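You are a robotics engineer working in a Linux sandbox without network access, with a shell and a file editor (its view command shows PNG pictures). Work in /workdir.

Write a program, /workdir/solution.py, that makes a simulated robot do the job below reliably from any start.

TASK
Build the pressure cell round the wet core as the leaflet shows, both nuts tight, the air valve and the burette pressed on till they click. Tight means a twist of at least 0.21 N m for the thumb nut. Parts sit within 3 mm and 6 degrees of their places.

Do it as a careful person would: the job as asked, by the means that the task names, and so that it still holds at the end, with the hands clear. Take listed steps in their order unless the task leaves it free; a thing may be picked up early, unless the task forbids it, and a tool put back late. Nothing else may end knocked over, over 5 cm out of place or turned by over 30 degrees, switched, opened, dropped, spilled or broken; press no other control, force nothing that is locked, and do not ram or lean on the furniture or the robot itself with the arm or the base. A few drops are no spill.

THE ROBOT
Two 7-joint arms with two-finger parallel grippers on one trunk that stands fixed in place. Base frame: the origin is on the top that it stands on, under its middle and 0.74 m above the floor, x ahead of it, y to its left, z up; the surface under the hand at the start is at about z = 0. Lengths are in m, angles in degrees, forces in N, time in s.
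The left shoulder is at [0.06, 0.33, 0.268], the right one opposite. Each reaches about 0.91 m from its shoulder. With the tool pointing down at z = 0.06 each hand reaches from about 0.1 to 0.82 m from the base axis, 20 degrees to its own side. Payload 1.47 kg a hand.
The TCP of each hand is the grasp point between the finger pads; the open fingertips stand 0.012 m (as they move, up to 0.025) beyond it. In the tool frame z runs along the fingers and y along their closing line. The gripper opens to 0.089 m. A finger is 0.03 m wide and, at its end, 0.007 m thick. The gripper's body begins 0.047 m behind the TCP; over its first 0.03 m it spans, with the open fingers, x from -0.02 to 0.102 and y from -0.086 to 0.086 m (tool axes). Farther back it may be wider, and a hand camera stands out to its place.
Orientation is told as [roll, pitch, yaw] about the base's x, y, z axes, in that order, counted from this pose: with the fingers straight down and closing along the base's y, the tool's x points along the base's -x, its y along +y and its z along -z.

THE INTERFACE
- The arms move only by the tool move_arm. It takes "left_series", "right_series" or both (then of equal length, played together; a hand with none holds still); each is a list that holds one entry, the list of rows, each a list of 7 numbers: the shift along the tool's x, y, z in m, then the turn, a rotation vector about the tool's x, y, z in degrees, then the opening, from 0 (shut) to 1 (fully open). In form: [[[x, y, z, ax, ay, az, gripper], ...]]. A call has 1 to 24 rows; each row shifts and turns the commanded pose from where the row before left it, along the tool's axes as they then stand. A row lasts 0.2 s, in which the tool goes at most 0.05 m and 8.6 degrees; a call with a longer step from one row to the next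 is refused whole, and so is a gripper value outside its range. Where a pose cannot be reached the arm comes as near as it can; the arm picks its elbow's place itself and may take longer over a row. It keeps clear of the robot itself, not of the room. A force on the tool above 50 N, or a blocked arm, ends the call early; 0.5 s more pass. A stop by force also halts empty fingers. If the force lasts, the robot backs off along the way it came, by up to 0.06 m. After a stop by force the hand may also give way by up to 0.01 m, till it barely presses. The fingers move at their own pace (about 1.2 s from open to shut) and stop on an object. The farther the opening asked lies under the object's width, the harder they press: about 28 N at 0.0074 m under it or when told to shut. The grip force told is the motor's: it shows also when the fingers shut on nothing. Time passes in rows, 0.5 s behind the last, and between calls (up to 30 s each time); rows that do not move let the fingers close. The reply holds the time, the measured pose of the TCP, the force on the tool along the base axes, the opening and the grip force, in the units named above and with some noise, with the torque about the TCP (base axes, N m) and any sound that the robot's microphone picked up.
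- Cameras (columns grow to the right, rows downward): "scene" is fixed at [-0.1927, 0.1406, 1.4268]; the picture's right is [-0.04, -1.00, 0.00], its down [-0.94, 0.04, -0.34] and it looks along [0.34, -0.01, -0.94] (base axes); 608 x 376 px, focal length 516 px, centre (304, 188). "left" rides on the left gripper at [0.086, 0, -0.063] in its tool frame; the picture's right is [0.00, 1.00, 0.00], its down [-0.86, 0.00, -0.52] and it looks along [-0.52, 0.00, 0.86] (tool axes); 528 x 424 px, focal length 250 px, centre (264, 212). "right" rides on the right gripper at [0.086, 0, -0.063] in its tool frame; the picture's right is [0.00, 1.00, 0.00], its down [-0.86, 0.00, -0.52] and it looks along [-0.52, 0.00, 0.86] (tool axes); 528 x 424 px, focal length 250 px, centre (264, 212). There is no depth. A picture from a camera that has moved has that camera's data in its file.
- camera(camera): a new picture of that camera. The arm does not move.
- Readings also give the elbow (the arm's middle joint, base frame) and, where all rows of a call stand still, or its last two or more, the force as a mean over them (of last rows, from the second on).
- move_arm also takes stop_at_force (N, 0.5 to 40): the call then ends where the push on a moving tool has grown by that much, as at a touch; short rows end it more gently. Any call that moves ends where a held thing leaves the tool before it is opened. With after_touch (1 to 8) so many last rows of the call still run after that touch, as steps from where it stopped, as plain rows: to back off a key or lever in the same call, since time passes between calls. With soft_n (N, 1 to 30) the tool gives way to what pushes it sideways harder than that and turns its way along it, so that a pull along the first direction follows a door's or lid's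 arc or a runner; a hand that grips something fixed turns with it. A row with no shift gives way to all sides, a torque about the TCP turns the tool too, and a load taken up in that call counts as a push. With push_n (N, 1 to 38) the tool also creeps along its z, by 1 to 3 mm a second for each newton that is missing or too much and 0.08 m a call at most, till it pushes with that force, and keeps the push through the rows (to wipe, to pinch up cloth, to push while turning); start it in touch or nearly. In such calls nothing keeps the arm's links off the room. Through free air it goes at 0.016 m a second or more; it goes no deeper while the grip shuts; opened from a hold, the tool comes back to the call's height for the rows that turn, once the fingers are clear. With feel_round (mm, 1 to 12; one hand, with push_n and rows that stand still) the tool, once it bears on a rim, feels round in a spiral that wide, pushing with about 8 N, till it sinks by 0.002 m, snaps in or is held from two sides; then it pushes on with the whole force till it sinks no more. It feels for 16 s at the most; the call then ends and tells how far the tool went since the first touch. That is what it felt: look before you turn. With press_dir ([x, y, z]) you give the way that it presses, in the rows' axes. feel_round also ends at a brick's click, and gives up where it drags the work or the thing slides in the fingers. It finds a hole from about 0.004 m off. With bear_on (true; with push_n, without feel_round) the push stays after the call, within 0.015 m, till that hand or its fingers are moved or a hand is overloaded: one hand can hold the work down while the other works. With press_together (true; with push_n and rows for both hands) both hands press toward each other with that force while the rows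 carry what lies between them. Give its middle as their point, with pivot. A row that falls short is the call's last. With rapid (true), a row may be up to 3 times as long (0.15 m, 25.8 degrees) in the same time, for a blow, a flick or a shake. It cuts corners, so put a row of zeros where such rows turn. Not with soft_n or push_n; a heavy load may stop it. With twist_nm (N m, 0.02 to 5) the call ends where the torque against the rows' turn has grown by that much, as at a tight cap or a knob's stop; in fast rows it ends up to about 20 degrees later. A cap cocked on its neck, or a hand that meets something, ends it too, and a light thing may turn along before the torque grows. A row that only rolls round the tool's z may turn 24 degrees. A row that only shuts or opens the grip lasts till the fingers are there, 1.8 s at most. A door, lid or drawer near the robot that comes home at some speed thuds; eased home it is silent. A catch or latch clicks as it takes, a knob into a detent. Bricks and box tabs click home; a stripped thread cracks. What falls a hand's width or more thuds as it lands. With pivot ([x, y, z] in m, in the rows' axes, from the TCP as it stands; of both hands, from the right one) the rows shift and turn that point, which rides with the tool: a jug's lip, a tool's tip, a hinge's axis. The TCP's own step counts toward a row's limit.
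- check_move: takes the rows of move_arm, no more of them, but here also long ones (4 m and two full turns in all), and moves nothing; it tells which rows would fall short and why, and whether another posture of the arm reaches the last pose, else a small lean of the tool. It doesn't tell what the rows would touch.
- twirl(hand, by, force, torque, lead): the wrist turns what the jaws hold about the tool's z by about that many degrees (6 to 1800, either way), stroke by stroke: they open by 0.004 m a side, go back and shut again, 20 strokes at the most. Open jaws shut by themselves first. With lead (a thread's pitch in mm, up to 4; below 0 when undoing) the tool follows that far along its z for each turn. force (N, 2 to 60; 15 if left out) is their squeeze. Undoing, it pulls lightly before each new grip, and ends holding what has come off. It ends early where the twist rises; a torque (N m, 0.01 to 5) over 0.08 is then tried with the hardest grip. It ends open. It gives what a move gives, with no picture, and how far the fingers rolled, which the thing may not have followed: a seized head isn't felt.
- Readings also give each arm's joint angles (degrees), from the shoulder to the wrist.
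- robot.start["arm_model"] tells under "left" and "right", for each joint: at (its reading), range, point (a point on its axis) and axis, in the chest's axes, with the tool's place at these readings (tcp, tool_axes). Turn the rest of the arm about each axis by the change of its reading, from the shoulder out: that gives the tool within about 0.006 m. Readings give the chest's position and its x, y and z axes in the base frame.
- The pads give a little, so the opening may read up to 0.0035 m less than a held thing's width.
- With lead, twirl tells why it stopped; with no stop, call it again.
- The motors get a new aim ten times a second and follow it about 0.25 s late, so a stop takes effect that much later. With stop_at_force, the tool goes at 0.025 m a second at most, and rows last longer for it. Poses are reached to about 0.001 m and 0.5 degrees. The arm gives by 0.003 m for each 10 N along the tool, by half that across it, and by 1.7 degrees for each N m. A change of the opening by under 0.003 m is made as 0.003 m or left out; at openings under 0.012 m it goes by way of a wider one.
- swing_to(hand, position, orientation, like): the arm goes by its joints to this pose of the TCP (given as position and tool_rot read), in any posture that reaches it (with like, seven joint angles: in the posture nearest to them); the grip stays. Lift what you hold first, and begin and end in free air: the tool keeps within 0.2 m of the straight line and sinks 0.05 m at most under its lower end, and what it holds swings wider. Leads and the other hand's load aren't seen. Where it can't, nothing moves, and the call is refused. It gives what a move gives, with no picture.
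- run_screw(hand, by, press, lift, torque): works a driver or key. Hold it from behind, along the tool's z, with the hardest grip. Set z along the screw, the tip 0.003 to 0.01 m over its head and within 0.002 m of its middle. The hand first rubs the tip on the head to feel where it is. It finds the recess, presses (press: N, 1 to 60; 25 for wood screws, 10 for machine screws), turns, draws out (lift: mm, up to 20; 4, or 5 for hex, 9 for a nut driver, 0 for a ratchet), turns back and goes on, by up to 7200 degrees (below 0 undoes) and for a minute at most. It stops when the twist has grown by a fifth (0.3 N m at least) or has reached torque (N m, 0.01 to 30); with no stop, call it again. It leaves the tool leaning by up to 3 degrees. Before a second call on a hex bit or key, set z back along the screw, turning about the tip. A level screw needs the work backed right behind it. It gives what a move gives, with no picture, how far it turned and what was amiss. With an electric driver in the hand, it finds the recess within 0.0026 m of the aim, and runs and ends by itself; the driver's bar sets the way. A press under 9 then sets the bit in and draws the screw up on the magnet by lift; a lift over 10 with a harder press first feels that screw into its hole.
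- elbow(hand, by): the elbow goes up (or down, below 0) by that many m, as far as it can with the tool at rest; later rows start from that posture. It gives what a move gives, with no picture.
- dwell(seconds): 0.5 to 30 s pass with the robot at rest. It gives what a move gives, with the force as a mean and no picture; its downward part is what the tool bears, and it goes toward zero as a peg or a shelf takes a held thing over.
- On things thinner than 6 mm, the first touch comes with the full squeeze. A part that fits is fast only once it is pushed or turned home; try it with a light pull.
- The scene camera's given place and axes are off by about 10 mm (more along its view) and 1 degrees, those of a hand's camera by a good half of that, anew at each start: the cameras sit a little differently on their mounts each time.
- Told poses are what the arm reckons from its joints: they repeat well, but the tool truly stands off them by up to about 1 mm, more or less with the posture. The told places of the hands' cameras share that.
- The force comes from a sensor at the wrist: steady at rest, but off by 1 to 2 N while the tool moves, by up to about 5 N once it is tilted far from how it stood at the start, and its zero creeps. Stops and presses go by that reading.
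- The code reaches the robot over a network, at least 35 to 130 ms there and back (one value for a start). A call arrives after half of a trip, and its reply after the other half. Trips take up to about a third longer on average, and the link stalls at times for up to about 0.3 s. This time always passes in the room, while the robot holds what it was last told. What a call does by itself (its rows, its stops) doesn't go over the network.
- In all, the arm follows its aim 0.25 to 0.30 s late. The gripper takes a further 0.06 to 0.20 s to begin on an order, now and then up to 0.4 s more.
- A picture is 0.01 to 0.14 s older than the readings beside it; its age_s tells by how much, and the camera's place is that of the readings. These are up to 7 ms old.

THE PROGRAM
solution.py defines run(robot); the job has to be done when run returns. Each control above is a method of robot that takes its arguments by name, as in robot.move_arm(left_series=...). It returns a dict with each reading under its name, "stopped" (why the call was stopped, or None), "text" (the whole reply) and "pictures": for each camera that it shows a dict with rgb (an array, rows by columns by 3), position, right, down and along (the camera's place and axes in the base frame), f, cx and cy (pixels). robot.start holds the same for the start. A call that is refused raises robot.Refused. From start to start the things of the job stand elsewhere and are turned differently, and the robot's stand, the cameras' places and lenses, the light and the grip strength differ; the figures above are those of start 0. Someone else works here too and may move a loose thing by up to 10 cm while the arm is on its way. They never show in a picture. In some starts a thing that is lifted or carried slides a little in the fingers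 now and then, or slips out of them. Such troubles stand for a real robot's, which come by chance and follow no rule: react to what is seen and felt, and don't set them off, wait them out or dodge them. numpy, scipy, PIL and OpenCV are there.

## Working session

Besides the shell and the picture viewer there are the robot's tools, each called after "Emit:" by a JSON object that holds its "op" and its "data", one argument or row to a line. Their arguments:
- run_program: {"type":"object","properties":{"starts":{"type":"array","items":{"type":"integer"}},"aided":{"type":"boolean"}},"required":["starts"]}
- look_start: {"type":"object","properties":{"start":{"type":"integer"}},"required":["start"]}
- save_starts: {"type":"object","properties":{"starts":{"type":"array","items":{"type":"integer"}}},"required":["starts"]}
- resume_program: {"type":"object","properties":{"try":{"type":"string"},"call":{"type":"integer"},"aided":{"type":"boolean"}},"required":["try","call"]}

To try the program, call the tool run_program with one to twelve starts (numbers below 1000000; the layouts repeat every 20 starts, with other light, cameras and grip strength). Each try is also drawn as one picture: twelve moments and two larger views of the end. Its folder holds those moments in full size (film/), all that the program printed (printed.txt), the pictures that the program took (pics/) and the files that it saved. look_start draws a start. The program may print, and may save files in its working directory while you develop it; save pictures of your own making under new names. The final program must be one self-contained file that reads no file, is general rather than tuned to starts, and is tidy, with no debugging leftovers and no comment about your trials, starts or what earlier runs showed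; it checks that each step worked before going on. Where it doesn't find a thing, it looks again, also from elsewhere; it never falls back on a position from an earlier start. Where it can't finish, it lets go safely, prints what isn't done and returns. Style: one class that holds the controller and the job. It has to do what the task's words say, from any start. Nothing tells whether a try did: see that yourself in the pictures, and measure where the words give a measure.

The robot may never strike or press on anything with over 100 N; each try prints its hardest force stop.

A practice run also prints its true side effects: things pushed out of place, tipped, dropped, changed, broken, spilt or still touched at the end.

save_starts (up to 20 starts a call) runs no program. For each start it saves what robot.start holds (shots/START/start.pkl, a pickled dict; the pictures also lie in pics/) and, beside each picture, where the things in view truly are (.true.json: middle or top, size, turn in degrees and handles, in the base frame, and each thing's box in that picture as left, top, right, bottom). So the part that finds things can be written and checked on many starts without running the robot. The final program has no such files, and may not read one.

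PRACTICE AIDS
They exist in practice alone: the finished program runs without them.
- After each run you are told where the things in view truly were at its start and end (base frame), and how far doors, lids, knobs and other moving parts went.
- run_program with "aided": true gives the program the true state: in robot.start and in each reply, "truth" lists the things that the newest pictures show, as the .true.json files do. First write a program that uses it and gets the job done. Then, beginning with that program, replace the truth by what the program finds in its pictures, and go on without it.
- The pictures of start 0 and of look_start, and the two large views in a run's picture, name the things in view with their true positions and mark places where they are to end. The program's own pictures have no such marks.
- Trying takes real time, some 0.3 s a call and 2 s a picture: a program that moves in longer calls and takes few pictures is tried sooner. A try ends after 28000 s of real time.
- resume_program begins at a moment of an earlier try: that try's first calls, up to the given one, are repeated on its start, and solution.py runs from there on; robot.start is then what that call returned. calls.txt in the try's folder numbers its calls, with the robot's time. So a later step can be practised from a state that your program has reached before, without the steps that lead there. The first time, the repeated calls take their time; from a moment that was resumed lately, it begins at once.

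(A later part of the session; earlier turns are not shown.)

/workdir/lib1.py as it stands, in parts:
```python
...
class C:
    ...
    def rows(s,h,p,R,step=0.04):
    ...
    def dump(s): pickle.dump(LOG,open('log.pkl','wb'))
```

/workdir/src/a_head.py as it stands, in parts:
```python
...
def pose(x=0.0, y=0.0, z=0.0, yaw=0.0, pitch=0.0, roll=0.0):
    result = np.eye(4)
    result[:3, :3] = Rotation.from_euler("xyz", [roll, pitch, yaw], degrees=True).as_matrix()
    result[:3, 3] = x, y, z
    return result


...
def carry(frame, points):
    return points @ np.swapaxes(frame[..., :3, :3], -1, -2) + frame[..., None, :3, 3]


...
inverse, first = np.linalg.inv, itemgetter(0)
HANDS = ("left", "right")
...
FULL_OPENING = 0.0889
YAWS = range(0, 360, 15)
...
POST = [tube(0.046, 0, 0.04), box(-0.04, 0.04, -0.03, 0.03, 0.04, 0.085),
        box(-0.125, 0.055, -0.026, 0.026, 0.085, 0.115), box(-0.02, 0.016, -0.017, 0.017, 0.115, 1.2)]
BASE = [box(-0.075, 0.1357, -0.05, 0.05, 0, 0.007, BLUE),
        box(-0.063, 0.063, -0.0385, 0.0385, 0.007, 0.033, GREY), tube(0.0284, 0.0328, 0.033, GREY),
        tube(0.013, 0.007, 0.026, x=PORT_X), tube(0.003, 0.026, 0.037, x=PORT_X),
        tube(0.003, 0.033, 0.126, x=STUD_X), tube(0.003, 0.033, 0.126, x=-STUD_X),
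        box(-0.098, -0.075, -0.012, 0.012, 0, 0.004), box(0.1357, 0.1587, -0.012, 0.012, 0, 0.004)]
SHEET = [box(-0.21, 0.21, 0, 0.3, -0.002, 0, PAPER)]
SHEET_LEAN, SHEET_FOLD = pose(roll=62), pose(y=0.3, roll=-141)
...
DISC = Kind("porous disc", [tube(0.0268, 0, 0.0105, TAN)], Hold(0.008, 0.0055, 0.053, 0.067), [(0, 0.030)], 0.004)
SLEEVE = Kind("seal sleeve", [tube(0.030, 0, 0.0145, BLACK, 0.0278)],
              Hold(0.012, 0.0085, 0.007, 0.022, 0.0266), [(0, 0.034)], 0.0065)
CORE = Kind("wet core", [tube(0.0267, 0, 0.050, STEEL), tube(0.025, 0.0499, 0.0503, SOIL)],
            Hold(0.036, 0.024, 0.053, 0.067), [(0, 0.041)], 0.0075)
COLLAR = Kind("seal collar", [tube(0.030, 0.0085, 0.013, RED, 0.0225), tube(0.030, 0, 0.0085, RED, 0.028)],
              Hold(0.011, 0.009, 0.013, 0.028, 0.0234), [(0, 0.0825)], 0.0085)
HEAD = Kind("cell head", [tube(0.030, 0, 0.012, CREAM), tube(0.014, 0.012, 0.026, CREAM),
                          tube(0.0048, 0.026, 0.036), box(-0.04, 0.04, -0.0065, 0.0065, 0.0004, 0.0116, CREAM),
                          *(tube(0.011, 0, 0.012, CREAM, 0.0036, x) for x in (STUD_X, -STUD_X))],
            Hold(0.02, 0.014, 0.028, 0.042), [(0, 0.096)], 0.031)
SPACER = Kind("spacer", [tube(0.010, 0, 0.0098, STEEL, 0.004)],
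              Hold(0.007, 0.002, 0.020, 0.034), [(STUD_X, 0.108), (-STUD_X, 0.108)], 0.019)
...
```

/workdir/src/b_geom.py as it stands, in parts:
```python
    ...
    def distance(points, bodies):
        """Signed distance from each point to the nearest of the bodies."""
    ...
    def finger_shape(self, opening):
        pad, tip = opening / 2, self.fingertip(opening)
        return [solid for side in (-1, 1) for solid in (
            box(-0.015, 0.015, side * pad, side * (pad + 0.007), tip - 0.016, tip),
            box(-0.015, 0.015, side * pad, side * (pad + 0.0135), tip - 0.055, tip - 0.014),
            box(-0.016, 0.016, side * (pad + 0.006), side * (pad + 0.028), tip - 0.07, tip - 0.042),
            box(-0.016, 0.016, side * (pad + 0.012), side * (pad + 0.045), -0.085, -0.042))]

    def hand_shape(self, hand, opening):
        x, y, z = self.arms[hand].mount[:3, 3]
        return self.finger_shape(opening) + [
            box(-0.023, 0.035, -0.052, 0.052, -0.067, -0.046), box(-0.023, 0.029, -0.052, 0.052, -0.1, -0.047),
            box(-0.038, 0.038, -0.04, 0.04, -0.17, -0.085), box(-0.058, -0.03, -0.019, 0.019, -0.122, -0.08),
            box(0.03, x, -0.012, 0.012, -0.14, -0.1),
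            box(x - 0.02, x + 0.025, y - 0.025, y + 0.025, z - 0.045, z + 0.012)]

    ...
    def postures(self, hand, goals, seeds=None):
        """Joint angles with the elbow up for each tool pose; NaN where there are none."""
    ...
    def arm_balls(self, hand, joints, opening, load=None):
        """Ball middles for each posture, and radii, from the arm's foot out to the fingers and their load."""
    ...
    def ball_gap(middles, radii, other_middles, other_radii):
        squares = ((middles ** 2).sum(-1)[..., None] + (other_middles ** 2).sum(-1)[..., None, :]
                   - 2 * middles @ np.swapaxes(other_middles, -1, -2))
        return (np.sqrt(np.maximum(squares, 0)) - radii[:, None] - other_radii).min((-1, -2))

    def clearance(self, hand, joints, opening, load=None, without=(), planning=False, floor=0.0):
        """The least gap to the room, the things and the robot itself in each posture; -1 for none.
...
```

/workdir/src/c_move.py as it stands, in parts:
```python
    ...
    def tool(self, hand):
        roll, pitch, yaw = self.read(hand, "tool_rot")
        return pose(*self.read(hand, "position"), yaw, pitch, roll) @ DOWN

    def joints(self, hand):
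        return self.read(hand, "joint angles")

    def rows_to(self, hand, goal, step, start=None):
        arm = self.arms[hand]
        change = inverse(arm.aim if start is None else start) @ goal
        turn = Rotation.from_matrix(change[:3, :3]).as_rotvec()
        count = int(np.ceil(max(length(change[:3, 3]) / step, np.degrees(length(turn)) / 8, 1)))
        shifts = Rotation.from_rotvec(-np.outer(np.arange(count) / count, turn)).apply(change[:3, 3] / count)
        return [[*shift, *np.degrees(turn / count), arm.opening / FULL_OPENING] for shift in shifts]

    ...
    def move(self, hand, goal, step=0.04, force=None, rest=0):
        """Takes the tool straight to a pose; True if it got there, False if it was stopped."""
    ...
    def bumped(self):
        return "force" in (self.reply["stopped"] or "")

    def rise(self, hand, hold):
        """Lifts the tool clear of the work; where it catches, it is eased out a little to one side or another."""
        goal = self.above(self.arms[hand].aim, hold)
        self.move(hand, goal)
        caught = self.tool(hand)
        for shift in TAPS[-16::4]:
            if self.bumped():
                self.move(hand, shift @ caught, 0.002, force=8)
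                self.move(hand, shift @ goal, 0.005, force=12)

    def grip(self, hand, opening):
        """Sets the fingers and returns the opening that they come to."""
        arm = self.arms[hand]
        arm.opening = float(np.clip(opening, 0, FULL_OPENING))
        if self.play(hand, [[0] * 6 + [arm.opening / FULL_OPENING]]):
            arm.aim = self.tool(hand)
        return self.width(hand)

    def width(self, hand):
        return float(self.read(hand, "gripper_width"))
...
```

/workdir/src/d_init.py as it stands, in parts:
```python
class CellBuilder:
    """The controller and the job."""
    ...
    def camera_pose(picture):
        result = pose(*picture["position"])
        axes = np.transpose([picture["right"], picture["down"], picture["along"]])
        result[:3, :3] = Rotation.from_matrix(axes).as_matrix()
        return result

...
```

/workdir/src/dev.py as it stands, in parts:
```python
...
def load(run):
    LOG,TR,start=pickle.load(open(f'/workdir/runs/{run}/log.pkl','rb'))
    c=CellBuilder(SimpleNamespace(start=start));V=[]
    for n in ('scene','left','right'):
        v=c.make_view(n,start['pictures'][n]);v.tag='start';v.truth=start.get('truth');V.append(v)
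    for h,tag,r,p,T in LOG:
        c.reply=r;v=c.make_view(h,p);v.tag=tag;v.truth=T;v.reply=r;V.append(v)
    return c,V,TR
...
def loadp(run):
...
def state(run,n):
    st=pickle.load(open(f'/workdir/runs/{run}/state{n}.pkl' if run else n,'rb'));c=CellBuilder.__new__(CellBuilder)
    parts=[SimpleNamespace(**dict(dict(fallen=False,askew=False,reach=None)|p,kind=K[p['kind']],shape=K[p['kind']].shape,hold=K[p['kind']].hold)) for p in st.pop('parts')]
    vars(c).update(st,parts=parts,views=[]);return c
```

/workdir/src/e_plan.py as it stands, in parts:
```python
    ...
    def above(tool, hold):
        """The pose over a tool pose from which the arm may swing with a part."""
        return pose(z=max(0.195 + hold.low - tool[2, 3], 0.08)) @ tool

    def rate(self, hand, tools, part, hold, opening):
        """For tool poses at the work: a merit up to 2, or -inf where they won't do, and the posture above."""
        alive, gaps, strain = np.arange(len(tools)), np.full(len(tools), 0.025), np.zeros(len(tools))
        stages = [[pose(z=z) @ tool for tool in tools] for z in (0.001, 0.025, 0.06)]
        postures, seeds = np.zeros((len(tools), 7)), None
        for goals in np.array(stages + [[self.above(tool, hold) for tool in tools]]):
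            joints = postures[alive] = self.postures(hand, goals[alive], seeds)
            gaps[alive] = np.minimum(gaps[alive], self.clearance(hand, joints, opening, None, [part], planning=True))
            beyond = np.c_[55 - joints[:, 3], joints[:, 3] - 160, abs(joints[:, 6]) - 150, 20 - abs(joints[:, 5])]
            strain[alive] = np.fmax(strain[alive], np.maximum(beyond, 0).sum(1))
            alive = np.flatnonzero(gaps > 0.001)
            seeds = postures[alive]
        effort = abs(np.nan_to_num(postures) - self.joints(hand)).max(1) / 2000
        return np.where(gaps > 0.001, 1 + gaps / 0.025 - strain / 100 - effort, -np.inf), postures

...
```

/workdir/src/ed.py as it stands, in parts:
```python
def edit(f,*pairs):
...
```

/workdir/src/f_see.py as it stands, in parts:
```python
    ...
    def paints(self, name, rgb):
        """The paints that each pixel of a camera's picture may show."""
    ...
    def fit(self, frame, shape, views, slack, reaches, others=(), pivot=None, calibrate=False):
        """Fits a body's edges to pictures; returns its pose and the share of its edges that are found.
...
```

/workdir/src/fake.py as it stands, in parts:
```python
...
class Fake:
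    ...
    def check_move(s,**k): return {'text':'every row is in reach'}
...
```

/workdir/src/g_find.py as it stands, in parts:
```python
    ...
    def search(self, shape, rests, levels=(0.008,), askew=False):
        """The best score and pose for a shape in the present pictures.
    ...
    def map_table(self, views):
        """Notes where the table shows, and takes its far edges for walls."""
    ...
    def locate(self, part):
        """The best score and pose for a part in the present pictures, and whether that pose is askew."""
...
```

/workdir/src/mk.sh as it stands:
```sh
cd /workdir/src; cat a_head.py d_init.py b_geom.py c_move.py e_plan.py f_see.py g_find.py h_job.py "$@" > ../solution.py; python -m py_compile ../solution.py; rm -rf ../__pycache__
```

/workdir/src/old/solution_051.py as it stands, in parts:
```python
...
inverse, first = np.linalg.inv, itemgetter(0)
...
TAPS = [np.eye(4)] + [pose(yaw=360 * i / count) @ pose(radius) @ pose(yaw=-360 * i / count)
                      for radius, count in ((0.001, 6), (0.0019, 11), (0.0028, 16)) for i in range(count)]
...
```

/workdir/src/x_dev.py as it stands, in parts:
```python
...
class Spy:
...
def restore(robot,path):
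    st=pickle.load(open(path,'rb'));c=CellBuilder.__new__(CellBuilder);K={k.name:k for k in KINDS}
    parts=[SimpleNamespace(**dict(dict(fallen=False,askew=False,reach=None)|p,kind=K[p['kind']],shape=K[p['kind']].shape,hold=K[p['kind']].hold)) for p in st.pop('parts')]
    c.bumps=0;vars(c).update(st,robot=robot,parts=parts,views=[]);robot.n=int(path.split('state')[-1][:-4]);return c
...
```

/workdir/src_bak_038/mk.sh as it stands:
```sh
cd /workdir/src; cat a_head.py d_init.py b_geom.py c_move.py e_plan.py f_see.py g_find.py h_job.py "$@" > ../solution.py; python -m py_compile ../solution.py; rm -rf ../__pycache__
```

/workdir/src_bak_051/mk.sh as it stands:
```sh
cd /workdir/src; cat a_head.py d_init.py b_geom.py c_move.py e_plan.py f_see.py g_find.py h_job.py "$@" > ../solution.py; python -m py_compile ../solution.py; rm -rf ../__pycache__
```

View /workdir/v/m.png

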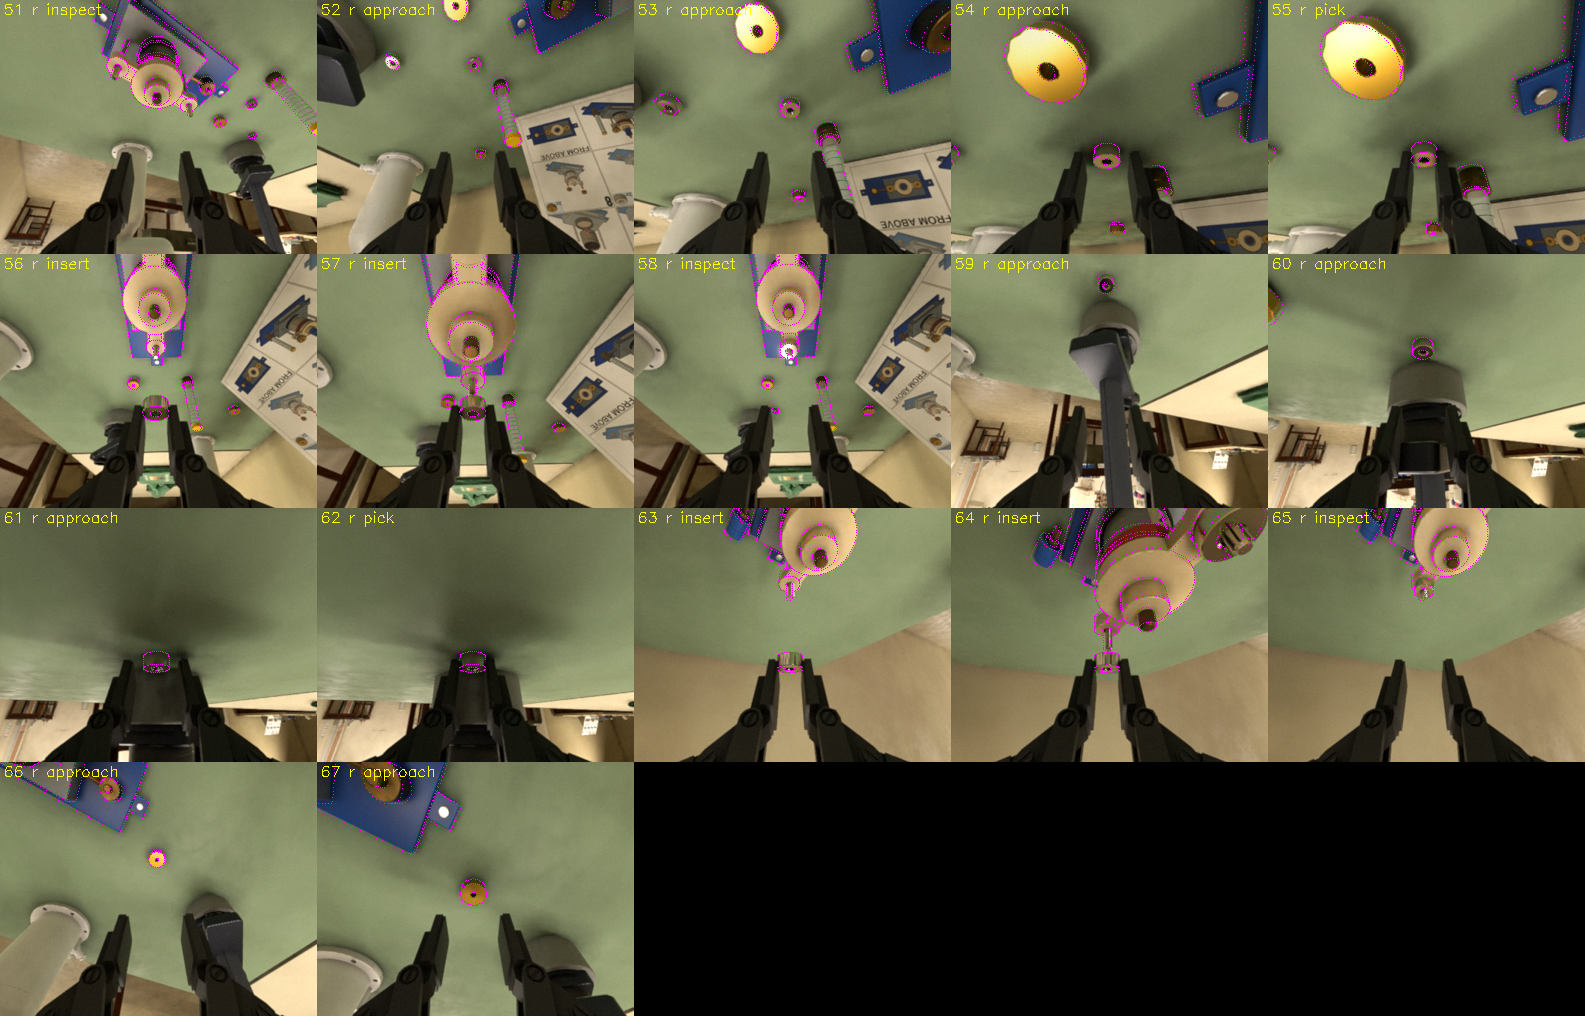

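```bash
cd /workdir/src; python - <<'E'
from dev import *
c=state('055_start278',202)
_,V=loadp('055_start278')
B=pose(0.247,-0.016)
print('mount',c.arms['right'].mount[:3,3],c.arms['left'].mount[:3,3])
for i in (59,60,61,62):
    T=V[i].frame
    pts=carry(inverse(T)@B,np.array([[0,0,z] for z in (0.128,0.1,0.07)]))
    print(i,T[:3,3],'burette in tool',pts.round(3).tolist(),'gap',(c.distance(pts,[(np.eye(4),c.hand_shape('right',0.034))])-0.0096).round(4))
_,V=loadp('055_start278')
import json,glob
L=[l.split() for l in open('/workdir/runs/051_start278/calls.txt') if l[0].isdigit()]
cams=[int(l[0]) for l in L if l[3]=='camera']
pics=[p for p in sorted(glob.glob('/workdir/runs/051_start278/pics/*.json')) if not os.path.basename(p).startswith('000')]
for k,p in zip(cams,pics):
    if 233<=k<=260:
        j=json.load(open(p));C=c.camera_pose(j);T=C@inverse(pose(0.086,0,-0.063)@np.r_[np.c_[np.array([[0,1,0],[-0.86,0,-0.52],[-0.52,0,0.86]]).T,[0,0,0]],[[0,0,0,1]]])
        pts=carry(inverse(T)@B,np.array([[0,0,z] for z in (0.128,0.1,0.07)]))
        print(k,T[:3,3].round(3),pts.round(3).tolist(),(c.distance(pts,[(np.eye(4),c.hand_shape('left',0.034))])-0.0096).round(4))
E
sed -n 200,218p ../runs/055_start278/calls.txt | tr '\n' ';'; ls ../runs/055_start278/film
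```

```text
mount [ 0.0884  0.0025 -0.0658] [ 0.0854  0.0065 -0.0725]
59 [ 0.0718 -0.0166  0.1975] burette in tool [[0.181, -0.046, -0.024], [0.195, -0.046, 0.0], [0.21, -0.046, 0.026]] gap [0.068  0.0911 0.118 ]
60 [ 0.0754 -0.0178  0.0913] burette in tool [[0.125, -0.047, -0.114], [0.139, -0.047, -0.09], [0.154, -0.047, -0.064]] gap [0.0173 0.0254 0.0374]
61 [ 0.0758 -0.017   0.0311] burette in tool [[0.095, -0.046, -0.166], [0.109, -0.046, -0.142], [0.124, -0.045, -0.116]] gap [0.0335 0.0293 0.0161]
62 [ 0.0757 -0.0171  0.031 ] burette in tool [[0.094, -0.046, -0.166], [0.108, -0.046, -0.142], [0.123, -0.046, -0.116]] gap [0.0341 0.0297 0.0167]
233 [0.31  0.148 0.215] [[0.161, -0.071, 0.088], [0.161, -0.071, 0.116], [0.161, -0.071, 0.146]] [0.1559 0.1693 0.1864]
236 [ 0.075 -0.019  0.198] [[0.179, -0.048, -0.022], [0.193, -0.048, 0.002], [0.208, -0.048, 0.028]] [0.0743 0.0982 0.1257]
239 [ 0.078 -0.019  0.092] [[0.124, -0.047, -0.113], [0.138, -0.047, -0.088], [0.153, -0.047, -0.062]] [0.0222 0.0302 0.0417]
241 [ 0.078 -0.018  0.032] [[0.094, -0.046, -0.165], [0.108, -0.046, -0.141], [0.123, -0.046, -0.114]] [0.0338 0.0266 0.0211]
244 [ 0.078 -0.018  0.031] [[0.094, -0.046, -0.165], [0.108, -0.046, -0.141], [0.123, -0.046, -0.115]] [0.034  0.0269 0.0209]
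248 [0.379 0.215 0.22 ] [[-0.185, 0.003, 0.214], [-0.171, 0.003, 0.238], [-0.156, 0.003, 0.264]] [0.2452 0.2553 0.2688]
250 [0.378 0.215 0.164] [[-0.214, 0.003, 0.164], [-0.2, 0.003, 0.188], [-0.186, 0.003, 0.215]] [0.2341 0.2383 0.2462]
257 [0.379 0.214 0.219] [[-0.187, 0.002, 0.212], [-0.173, 0.002, 0.236], [-0.158, 0.002, 0.262]] [0.245  0.2549 0.2684]
260 [0.155 0.073 0.199] [[0.11, -0.066, 0.072], [0.11, -0.066, 0.1], [0.11, -0.065, 0.13]] [0.1044 0.1185 0.1382]
200 264.4 s move_arm;201 265.4 s move_arm;202 265.5 s camera;203 268.4 s swing_to;204 269.4 s move_arm;205 269.4 s camera;206 269.7 s check_move;207 271.5 s move_arm;208 271.6 s camera;209 275.0 s move_arm;210 275.1 s camera;211 276.2 s move_arm;212 277.6 s move_arm;213 277.6 s camera;214 278.6 s move_arm;215 281.6 s swing_to;216 281.7 s check_move;217 281.8 s camera;218 283.3 s move_arm;00_0s.png
01_28s.png
02_59s.png
03_97s.png
04_123s.png
05_156s.png
06_206s.png
07_258s.png
08_327s.png
09_497s.png
10_782s.png
11_930s.png
```

```bash
cd /workdir; cat > solution.py <<'E'
def run(robot):
    print(robot.start["text"][-700:])
E
```

```text
(no output)
```

Emit:
{"op": "resume_program", "data": {
  "try": "055_start278",
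  "call": 209
}}

```text
start 278: the program ran to its end; ended at 275 s after 0 calls; force stops 0; side effects: none; picture: runs/056_start278/film.png
truly, at the start (base frame, m): porous disc middle [0.388, 0.414, 0.006], turned -11.0 degrees; seal sleeve middle [0.604, 0.294, 0.008], turned 143.0 degrees; wet core middle [0.28, 0.385, 0.025], turned -45.0 degrees; seal collar middle [0.516, 0.244, 0.007], turned -106.0 degrees; cell head middle [0.22, 0.27, 0.018], turned 61.0 degrees; spacer middle [0.075, -0.017, 0.005], turned -75.0 degrees; spacer middle [0.193, 0.01, 0.005], turned 119.0 degrees; air valve middle [0.431, 0.179, 0.011], turned -148.0 degrees; burette middle [0.247, -0.016, 0.064], turned 169.0 degrees; thumb nut middle [0.269, -0.213, 0.008], turned -180.0 degrees; thumb nut middle [0.156, 0.074, 0.008], turned -95.0 degrees; leaflet middle [0.527, -0.03, 0.133], turned -143.0 degrees
truly, at the end (base frame, m): porous disc middle [0.343, 0.18, 0.035], turned -106.0 degrees; seal sleeve middle [0.343, 0.18, 0.042], turned 101.0 degrees; wet core middle [0.342, 0.18, 0.066], turned -60.0 degrees; seal collar middle [0.342, 0.18, 0.089], turned -121.0 degrees; cell head middle [0.344, 0.18, 0.114], turned 45.0 degrees; spacer middle [0.075, -0.017, 0.005], turned -75.0 degrees; spacer middle [0.31, 0.148, 0.113], turned 65.0 degrees; air valve middle [0.431, 0.179, 0.011], turned -148.0 degrees; burette middle [0.247, -0.016, 0.064], turned 169.0 degrees; thumb nut middle [0.269, -0.213, 0.008], turned -180.0 degrees; thumb nut middle [0.156, 0.074, 0.008], turned -95.0 degrees; leaflet middle [0.527, -0.03, 0.133], turned -143.0 degrees
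, -93.5]
left_wrist_force: [-0.1, 0.5, -0.1]
left_moment: [-0.06, -0.02, -0.01]
left_gripper_width: 0.0231
left_finger_force: 0.1
left_joint angles: [1.7, -52.0, -0.4, 106.9, -0.4, 125.0, 87.7]
left_elbow: [-0.1379, 0.3359, 0.4901]
right_position: [0.0761, -0.0169, 0.0313]
right_tool_rot: [-0.1, -30.0, 165.0]
right_wrist_force: [-0.4, -0.2, -0.3]
right_moment: [0.04, -0.03, -0.03]
right_gripper_width: 0.0336
right_finger_force: 0.1
right_joint angles: [68.8, 0.4, 4.7, 156.9, 55.5, 37.3, 39.2]
right_elbow: [0.076, -0.2781, 0.561]
right joints allow a turn about the tool's z of: [10.0, -20.0]
chest position: [0.0001, -0.0, 0.2679]
chest axes: [[1.0, 0.0, 0.0], [0.0, 1.0, 0.0], [0.0, 0.0, 1.0]]
```

```bash
cd /workdir; cp src/old/solution_051.py solution.py; ls runs/056*/ runs/056*/film
```

```text
runs/056_start278/:
calls.txt
film
film.png
printed.txt
solution.py

runs/056_start278/film:
00_0s.png
01_20s.png
02_40s.png
03_59s.png
04_91s.png
05_109s.png
06_123s.png
07_146s.png
08_174s.png
09_206s.png
10_245s.png
11_275s.png
```

```bash
cd /workdir; cat > solution.py <<'E'
def run(robot):
    print(robot.start["text"][-750:])
E
```

```text
(no output)
```

Emit:
{"op": "resume_program", "data": {
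  "try": "055_start278",
  "call": 214
}}

```text
start 278: the program ran to its end; ended at 279 s after 0 calls; force stops 0; side effects: none; picture: runs/057_start278/film.png
truly, at the start (base frame, m): porous disc middle [0.388, 0.414, 0.006], turned -11.0 degrees; seal sleeve middle [0.604, 0.294, 0.008], turned 143.0 degrees; wet core middle [0.28, 0.385, 0.025], turned -45.0 degrees; seal collar middle [0.516, 0.244, 0.007], turned -106.0 degrees; cell head middle [0.22, 0.27, 0.018], turned 61.0 degrees; spacer middle [0.075, -0.017, 0.005], turned -75.0 degrees; spacer middle [0.193, 0.01, 0.005], turned 119.0 degrees; air valve middle [0.431, 0.179, 0.011], turned -148.0 degrees; burette middle [0.247, -0.016, 0.064], turned 169.0 degrees; thumb nut middle [0.269, -0.213, 0.008], turned -180.0 degrees; thumb nut middle [0.156, 0.074, 0.008], turned -95.0 degrees; leaflet middle [0.527, -0.03, 0.133], turned -143.0 degrees
truly, at the end (base frame, m): seal sleeve middle [0.343, 0.18, 0.042], turned 101.0 degrees; wet core middle [0.342, 0.18, 0.066], turned -60.0 degrees; seal collar middle [0.342, 0.18, 0.089], turned -121.0 degrees; cell head middle [0.344, 0.18, 0.114], turned 45.0 degrees; spacer middle [0.074, -0.017, 0.007], turned -88.0 degrees; spacer middle [0.31, 0.148, 0.113], turned 65.0 degrees; air valve middle [0.431, 0.179, 0.011], turned -148.0 degrees; burette middle [0.247, -0.016, 0.064], turned 169.0 degrees; thumb nut middle [0.269, -0.213, 0.008], turned -180.0 degrees; thumb nut middle [0.156, 0.074, 0.008], turned -95.0 degrees; leaflet middle [0.527, -0.03, 0.133], turned -143.0 degrees
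_width: 0.0231
left_finger_force: 0.1
left_joint angles: [1.7, -52.0, -0.4, 106.9, -0.4, 125.0, 87.7]
left_elbow: [-0.1379, 0.3359, 0.4901]
right_position: [0.0754, -0.0178, 0.0406]
right_tool_rot: [-0.1, -30.0, 164.9]
right_wrist_force: [-0.4, -0.4, -0.3]
right_moment: [0.07, -0.04, -0.05]
right_gripper_width: 0.0192
right_finger_force: 0.6
right_joint angles: [68.5, -1.9, 4.7, 157.5, 53.7, 38.6, 41.3]
right_elbow: [0.072, -0.2891, 0.563]
right hand out of reach, approached as far as the arm can: row 1 (row 1: the arm would meet the robot's body; short by 0.024 m and 0.0 degrees)
right joints allow a turn about the tool's z of: [0.0, 0.0]
chest position: [0.0001, -0.0, 0.2679]
chest axes: [[1.0, 0.0, 0.0], [0.0, 1.0, 0.0], [0.0, 0.0, 1.0]]
```

```bash
cd /workdir; cp src/old/solution_051.py solution.py; python - <<'E'
import cv2,glob,numpy as np
a=[cv2.imread(sorted(glob.glob(d+'/film/*.png'))[-1]) for d in sorted(glob.glob('runs/05[67]_*'))]
cv2.imwrite('v/a.png',np.hstack(a));print([x.shape for x in a])
E
```

```text
[(400, 640, 3), (400, 640, 3)]
```

View /workdir/v/a.png

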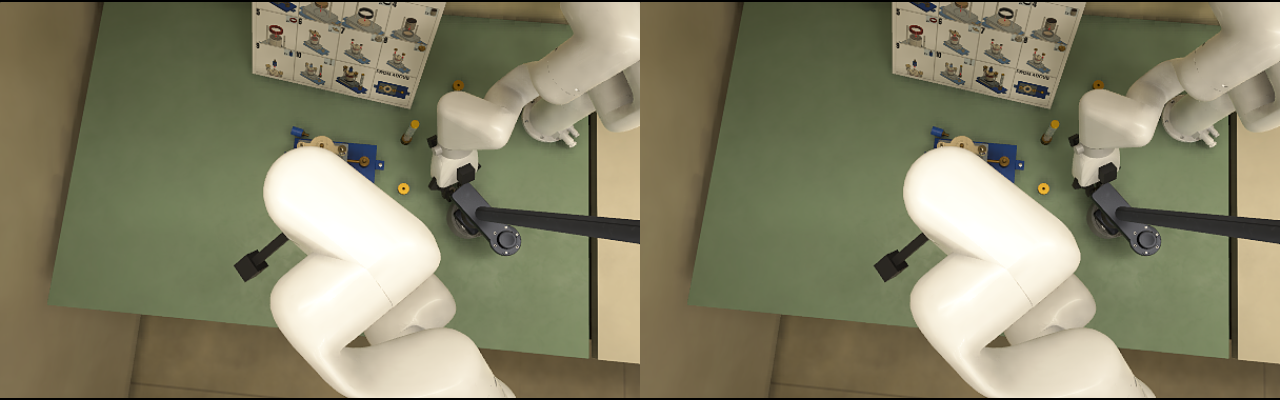

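```bash
cd /workdir/src; cat > x_exp.py <<'E'
def run(robot):
    robot=Spy(robot);c=restore(robot,'/workdir/runs/055_start278/state202.pkl');c.reply=robot.start;h='right'
    c.arms[h].aim=c.tool(h);c.arms[h].opening=0.0
    T=c.tool(h)
    def chk(name,goals,step,op=0.0):
        c.arms[h].opening=op;rows=[];s=T
        for g in goals: rows+=c.rows_to(h,g,step,s);s=g
        t=robot.r.check_move(right_series=[np.array(rows[:24],float).tolist()])['text'];print(name,len(rows),t[:170].replace('\n',' '))
        c.arms[h].opening=0.0
    up=pose(z=0.155)
    chk('up .04',[up@T],0.04);chk('up .005',[pose(z=0.1)@T],0.005);chk('up open',[up@T],0.02,0.034)
    for d in (0.001,0.003,0.005,0.01,0.02):
        S=T@pose(z=-d);chk('back %g'%d,[S,up@S],0.02)
    for d in (0.001,0.003,0.006):
        S=pose(d)@T;chk('x+ %g'%d,[S,up@S],0.02)
    S=pose(z=-0.009)@T;chk('down, up',[S,up@S],0.02)
    print([round(float(c.clearance(h,c.postures(h,[pose(z=z)@T],c.joints(h)[None]),0.02)[0]),4) for z in np.arange(0,0.15,0.01)])
    for z in np.arange(0,0.15,0.015):
        m,r=c.arm_balls(h,c.postures(h,[pose(z=z)@T],c.joints(h)[None]),0.02)
        g=c.distance(m[0],[(np.eye(4),POST)])-r;print(round(z,3),round(g.min(),4),g.argmin(),round(float(c.ball_gap(m[:,18:],r[18:],m[:,:12],r[:12])[0]),4))
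E
sh mk.sh x_dev.py x_exp.py
```

```text
(no output)
```

Emit:
{"op": "resume_program", "data": {
  "try": "055_start278",
  "call": 214
}}

```text
start 278: the program ran to its end; ended at 280 s after 12 calls; force stops 0; side effects: none; picture: runs/058_start278/film.png
truly, at the start (base frame, m): porous disc middle [0.388, 0.414, 0.006], turned -11.0 degrees; seal sleeve middle [0.604, 0.294, 0.008], turned 143.0 degrees; wet core middle [0.28, 0.385, 0.025], turned -45.0 degrees; seal collar middle [0.516, 0.244, 0.007], turned -106.0 degrees; cell head middle [0.22, 0.27, 0.018], turned 61.0 degrees; spacer middle [0.075, -0.017, 0.005], turned -75.0 degrees; spacer middle [0.193, 0.01, 0.005], turned 119.0 degrees; air valve middle [0.431, 0.179, 0.011], turned -148.0 degrees; burette middle [0.247, -0.016, 0.064], turned 169.0 degrees; thumb nut middle [0.269, -0.213, 0.008], turned -180.0 degrees; thumb nut middle [0.156, 0.074, 0.008], turned -95.0 degrees; leaflet middle [0.527, -0.03, 0.133], turned -143.0 degrees
truly, at the end (base frame, m): seal sleeve middle [0.343, 0.18, 0.042], turned 101.0 degrees; wet core middle [0.342, 0.18, 0.066], turned -60.0 degrees; seal collar middle [0.342, 0.18, 0.089], turned -121.0 degrees; cell head middle [0.344, 0.18, 0.114], turned 45.0 degrees; spacer middle [0.074, -0.017, 0.005], turned -97.0 degrees; spacer middle [0.31, 0.148, 0.113], turned 65.0 degrees; air valve middle [0.431, 0.179, 0.011], turned -148.0 degrees; burette middle [0.247, -0.016, 0.064], turned 169.0 degrees; thumb nut middle [0.269, -0.213, 0.008], turned -180.0 degrees; thumb nut middle [0.156, 0.074, 0.008], turned -95.0 degrees; leaflet middle [0.527, -0.03, 0.133], turned -143.0 degrees
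up .04 4 right hand would fall short: row 1, 2, 3, 4 (row 1: the arm would meet the robot's body; short by 0.039 m and 0.0 degrees; another posture of the arm reaches the last pos
up .005 20 right hand would fall short: row 1, 2, 3, 4, 5, 6, 7, 8, 9, 10, 11, 12, 13, 14, 15, 16, 17, 18, 19, 20 (row 1: the arm would meet the robot's body; short by 0.005 m and 0
up open 8 right hand would fall short: row 1, 2, 3, 4, 5, 6, 7, 8 (row 1: the arm would meet the robot's body; short by 0.019 m and 0.0 degrees; another posture of the arm reaches 
back 0.001 9 right hand would fall short: row 2, 3, 4, 5, 6, 7, 8, 9 (row 2: the arm would meet the robot's body; short by 0.019 m and 0.0 degrees; another posture of the arm reaches 
back 0.003 9 every row is in reach
back 0.005 9 every row is in reach
back 0.01 9 every row is in reach
back 0.02 9 every row is in reach
x+ 0.001 9 right hand would fall short: row 2, 3, 4, 5, 6, 7, 8, 9 (row 2: the arm would meet the robot's body; short by 0.018 m and 0.0 degrees; another posture of the arm reaches 
x+ 0.003 9 every row is in reach
x+ 0.006 9 every row is in reach
down, up 9 right hand would fall short: row 2, 3, 4, 5, 6, 7, 8, 9 (row 2: the arm would meet the robot's body; short by 0.011 m and 0.0 degrees; another posture of the arm reaches 
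[0.0122, 0.0205, 0.0195, 0.0195, 0.0092, -0.0065, -0.0123, -0.0123, -0.0123, -0.005, 0.0187, 0.0444, 0.0531, 0.0531, 0.0531]
0.0 0.0083 64 0.0983
0.015 0.0084 64 0.0989
0.03 0.0079 79 0.1001
0.045 0.0011 62 0.1019
0.06 -0.0041 64 0.1041
0.075 -0.0041 64 0.1067
0.09 -0.0017 67 0.1097
0.105 0.0103 70 0.1131
0.12 0.0233 73 0.1168
0.135 0.0334 64 0.1209
```

```bash
cd /workdir/src; cp old/solution_051.py ../solution.py; python - <<'E'
from ed import edit
edit('c_move.py',(('    def rise(self, hand, hold):','    def grip(self, hand, opening):'),'''    def rise(self, hand, hold):
        """Lifts the tool clear of the work.

        Where it catches, it is eased out a little to one side or another. Where the robot keeps it off its own
        stand, it is drawn back along the fingers first.
        """
        arm = self.arms[hand]
        goal = self.above(arm.aim, hold)
        self.move(hand, goal)
        caught = self.tool(hand)
        for shift in TAPS[-16::4]:
            if self.bumped():
                self.move(hand, shift @ caught, 0.002, force=8)
                self.move(hand, shift @ goal, 0.005, force=12)
            elif "out of reach" in self.reply["text"]:
                self.move(hand, arm.aim @ pose(z=-0.005), 0.005, force=8)
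                self.move(hand, pose(z=(goal - arm.aim)[2, 3]) @ arm.aim)

'''))
edit('e_plan.py',('for z in (0.001, 0.025, 0.06)]','for z in (0.001, 0.025, 0.055, 0.085, 0.115)]'))
E
cat ed.py; sed -n '/def rise/,/def grip/p' c_move.py | tail -8; cat ../runs/054_start280/pics/005_*.json; ls ../shots | tr '\n' ' '; cat t55.py; cat t41.py
```

```text
def edit(f,*pairs):
    s=open(f).read()
    for a,b in pairs:
        if isinstance(a,tuple):
            i=s.index(a[0]);j=s.index(a[1],i) if a[1] else len(s);s=s[:i]+b+s[j:]
        else:
            assert s.count(a)==1,(f,a,s.count(a));s=s.replace(a,b)
    open(f,'w').write(s)
            if self.bumped():
                self.move(hand, shift @ caught, 0.002, force=8)
                self.move(hand, shift @ goal, 0.005, force=12)
            elif "out of reach" in self.reply["text"]:
                self.move(hand, arm.aim @ pose(z=-0.005), 0.005, force=8)
                self.move(hand, pose(z=(goal - arm.aim)[2, 3]) @ arm.aim)

    def grip(self, hand, opening):
0 1 10 11 12 13 14 15 16 17 18 19 2 260 3 4 5 6 7 8 9 from dev import *
import glob
rng=np.random.default_rng(1)
for f in sorted(glob.glob('room*.pkl')):
    c=state(None,f);out=[]
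    for p in c.parts: p.shape=p.kind.shape
    done=[]
    for k in KINDS:
        for p,(x,z) in zip([p for p in c.parts if p.kind is k],k.seats):
            seat=c.base@pose(x,0,z);p.pose=pose(0.4,0.3);g0=inverse(c.grasp_pose(p,Style(k.hold,0)))@p.pose;goals=next(c.destinations(p,seat));n=[]
            for i in range(6):
                for q,S in done: q.pose=pose(*(i>0)*rng.uniform([-.002,-.002,0],[.002,.002,.002]))@S
                g=pose(*(i>0)*rng.uniform(-1,1,3)*[.0015,.0015,.0012])@g0
                n.append([len(c.placings(h,p,k.hold,g,goals)) for h in HANDS])
            n=np.array(n)
            if (n.sum(1)<3-2*(k is HEAD)).any() or ((n[0]>2)&(n.min(0)==0)).any(): out.append((k.name,n.tolist()))
            p.pose=seat;p.seated=True;done.append((p,seat))
    print(f,out,flush=True)
from dev import *
ROOMS=[54,56,57,58,48,45,55,52,49,43,54,56,57,58,41,46,51,59,53,44]
ONLY=os.environ.get('ONLY','')
def make(seed):
    rng=np.random.default_rng(seed);n=ROOMS[seed%20];c=state(None,f'/workdir/src/room{n}.pkl')
    inside=CELL*cv2.distanceTransform(np.pad(c.table,1).astype(np.uint8),cv2.DIST_L2,3)[1:-1,1:-1]
    for p in c.parts: p.shape=p.kind.shape
    for i in rng.permutation(len(c.parts)):
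        p=c.parts[i];B=c.balls(p.shape)
        for _ in range(200):
            r,a=0.12*rng.random()**0.5,rng.random()*2*np.pi;m=carry(p.pose,np.array([[0,0,height(p.shape)/2]]))[0]*[1,1,0]
            F=pose(r*np.cos(a),r*np.sin(a))@about(m,pose(yaw=rng.random()*360))@p.pose;pts=carry(F,B[:,:3])
            g=[(c.distance(pts,bs)-B[:,3]).min() for bs in ([(q.pose,q.shape) for q in c.parts if q is not p],[(c.base,BASE)],c.fixtures()[:1],c.fixtures()[1:3],c.fixtures()[3:])]
            ij=np.round((F[:2,3]-[-0.2,-0.6])/CELL).astype(int)
            lf=(inverse(c.leaflet@inverse(SHEET_LEAN))@F)[:3,3]
            if abs(lf[0])<0.24 and lf[1]>-0.02: continue
            if (np.array(g)>[0.005,0.001,0.012,0.010,0.015]).all() and inside[ij[1],ij[0]]>0.06 and min(length(F[:2,3]-a.shoulder[:2]) for a in c.arms.values())<0.74: p.pose=F;break
    return n,c
def test(seed):
    n,c=make(seed);out=[];t=time.time()
    for k in KINDS:
        for p,(x,z) in zip([p for p in c.parts if p.kind is k],k.seats):
            seat=c.base@pose(x,0,z)
            for _ in range(4*(ONLY in ('',k.name))):
                r=c.plan(p,seat,set())
                if r is None: out.append('NONE %s %s'%(k.name,p.pose[:2,3].round(3)));break
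                h,st,q=r;T=c.grasp_pose(p,st)
                for j,goals in enumerate(c.destinations(p,seat)):
                    pl=c.placings(h,p,st.hold,c.grasp(T,p),goals)
                    if pl and (j or st.hold.final): break
                if j: out.append('%s>%d'%(k.name.split()[-1][:3],j))
                p.pose=pl[0][1]
                if j==0: break
            else: out+=['LOOP '+k.name]*(ONLY in ('',k.name))
            p.pose=seat;p.seated=True
    print(seed,n,'%.0fs'%(time.time()-t),' | '.join(out),flush=True)
if __name__=='__main__':
    for s in range(int(sys.argv[1]),int(sys.argv[2])): test(s)cat: '../runs/054_start280/pics/005_*.json': No such file or directory
```

```bash
cd /workdir/src; python - <<'E'
from ed import edit
edit('e_plan.py',(('        stages = [[pose(z=z) @ tool','            joints = postures[alive]'),'''        lifts = np.array([self.above(tool, hold) - tool for tool in tools])
        postures, seeds = np.zeros((len(tools), 7)), None
        for share in (0, 0.15, 0.33, 0.5, 0.67, 1):
            goals = pose(z=0.001) @ tools + share * lifts
'''))
E
sed -n '/def rate/,/def placings/p' e_plan.py; nproc; (timeout 560 python t55.py > o1.txt 2>&1 &) ; (timeout 560 python t41.py 0 12 > o2.txt 2>&1 &); ls ../runs/054_start280/pics | head -12; cat $(ls ../runs/054_start280/pics/*.json | sed -n 5p)
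```

```text
    def rate(self, hand, tools, part, hold, opening):
        """For tool poses at the work: a merit up to 2, or -inf where they won't do, and the posture above."""
        alive, gaps, strain = np.arange(len(tools)), np.full(len(tools), 0.025), np.zeros(len(tools))
        lifts = np.array([self.above(tool, hold) - tool for tool in tools])
        postures, seeds = np.zeros((len(tools), 7)), None
        for share in (0, 0.15, 0.33, 0.5, 0.67, 1):
            goals = pose(z=0.001) @ tools + share * lifts
            joints = postures[alive] = self.postures(hand, goals[alive], seeds)
            gaps[alive] = np.minimum(gaps[alive], self.clearance(hand, joints, opening, None, [part], planning=True))
            beyond = np.c_[55 - joints[:, 3], joints[:, 3] - 160, abs(joints[:, 6]) - 150, 20 - abs(joints[:, 5])]
            strain[alive] = np.fmax(strain[alive], np.maximum(beyond, 0).sum(1))
            alive = np.flatnonzero(gaps > 0.001)
            seeds = postures[alive]
        effort = abs(np.nan_to_num(postures) - self.joints(hand)).max(1) / 2000
        return np.where(gaps > 0.001, 1 + gaps / 0.025 - strain / 100 - effort, -np.inf), postures

    def placings(self, hand, part, hold, grasp, goals):
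2
000_left.json
000_left.png
000_right.json
000_right.png
000_scene.json
000_scene.png
004_right.json
004_right.png
006_right.json
006_right.png
011_left.json
011_left.png
{"position": [0.3243, -0.1742, 0.4261], "right": [-0.1721, -0.9851, -0.0001], "down": [-0.8946, 0.1562, 0.4188], "along": [-0.4125, 0.0722, -0.9081], "f": 249.6, "cx": 264.0, "cy": 212.0, "age_s": 0.125}
```

```bash
cd /workdir/src; cat > t58.py <<'E'
from dev import *
import glob,json
def loadrun(run,widths={}):
    d='/workdir/runs/'+run;s=int(run.split('start')[-1])%20
    c=CellBuilder(SimpleNamespace(start=pickle.load(open(f'/workdir/shots/{s}/start.pkl','rb'))));c.greens=dict.fromkeys(c.greens,0)
    L=[l.split() for l in open(d+'/calls.txt') if l[0].isdigit()];cams=[int(l[0]) for l in L if l[3]=='camera']
    pics=[p for p in sorted(glob.glob(d+'/pics/*.png')) if not os.path.basename(p).startswith('000')];V={}
    told={h:c.arms[h].mount.copy() for h in HANDS}
    for k,p in zip(cams,pics):
        j=json.load(open(p[:-3]+'json'));h=p.split('_')[-1][:-4];T=c.camera_pose(j)@inverse(told[h]);rgb=cv2.imread(p)[:,:,::-1].copy()
        w=widths.get(k,FULL_OPENING if k<40 else 0.041)
        V[k]=SimpleNamespace(name=h,rgb=rgb,frame=T,f=j['f'],centre=np.array([j['cx'],j['cy']])-0.5,fingers=[(T,c.finger_shape(w))],balls=np.zeros((0,4)),paints=c.paints(h,rgb),call=k)
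    return c,V
if __name__=='__main__':
    c,V=loadrun('054_start280',{237:.027,241:.027,243:.027,313:.027,317:.027,334:.027,338:.027,340:.027,216:.027,651:.027})
    first_=[v for k,v in V.items() if k<40];c.views=first_
    c.map_table(first_)
    c.leaflet=c.search(SHEET,[pose(yaw=y)@pose(y=-0.08)@SHEET_LEAN for y in YAWS])[1]
    c.base=c.search(BASE,[pose(yaw=y)@pose(-0.03) for y in YAWS])[1];slack=[0.01,0.01,0,0,0,0.05]
    c.base,sh=c.fit(c.base,BASE,first_,slack,(14,12,10,8,6,4,3),calibrate=True);print(sh)
    for h in HANDS:
        vs=[v for v in first_[5:] if v.name==h];c.fit(c.base,BASE,vs,[0.01,0.01,0,0.002,0.002,0.05],(6,4,3,3,2,2,2),calibrate=True)
    c.base,sh=c.fit(c.base,BASE,first_[5:],slack,(4,3,2));print(sh,c.base[:3,3]);c.leaflet=c.fit(c.leaflet,SHEET,first_,slack,(8,5,3,2))[0]
    for p in c.parts: p.pose=c.locate(p)[1];print(p.kind.name,p.pose[:3,3])
    for k in (DISC,SLEEVE,CORE,COLLAR,HEAD,SPACER):
        for p,(x,z) in zip([p for p in c.parts if p.kind is k],k.seats): p.pose=c.base@pose(x,0,z);p.seated=True
    st={x:y for x,y in vars(c).items() if x not in('robot','parts','views','overview')}|{'parts':[dict(vars(p),kind=p.kind.name,shape=None,hold=None) for p in c.parts]}
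    pickle.dump(st,open('off280.pkl','wb'));pickle.dump(V,open('/tmp/V280.pkl','wb'))
E
time python t58.py; cat o1.txt o2.txt; python - <<'E'
import cv2,pickle,numpy as np
V=pickle.load(open('/tmp/V280.pkl','rb'))
ims=[]
for k in (229,232,234,237,241,243,305,308,310,313,317,326,329,331,334,338):
    im=cv2.resize(V[k].rgb[150:340,190:340,::-1],None,fx=1.3,fy=1.3,interpolation=cv2.INTER_CUBIC);im=np.clip(im*1.6,0,255).astype(np.uint8);cv2.putText(im,str(k),(3,16),0,0.6,(0,255,255),2);ims.append(im)
cv2.imwrite('/workdir/v/a.png',np.vstack([np.hstack(ims[:8]),np.hstack(ims[8:])]))
E
```

```text
0.7860525182953078
0.7770929635336415 [0.4149 0.18   0.    ]
cell head [0.47   0.0855 0.    ]
wet core [0.5667 0.235  0.    ]
porous disc [0.2231 0.1344 0.    ]
seal collar [0.7305 0.2012 0.    ]
seal sleeve [0.3621 0.4586 0.    ]
air valve [0.3009 0.2644 0.011 ]
burette [ 0.3193 -0.1348  0.    ]
thumb nut [ 0.2428 -0.042   0.    ]
thumb nut [0.2015 0.0227 0.    ]
spacer [0.1078 0.2215 0.    ]
spacer [ 0.1584 -0.0777  0.    ]
room40.pkl []
room41.pkl []
room42.pkl []
0 54 9s 
1 56 17s dis>1 | col>1
2 57 12s dis>1
real	0m41.596s
user	0m25.997s
sys	0m1.080s
```

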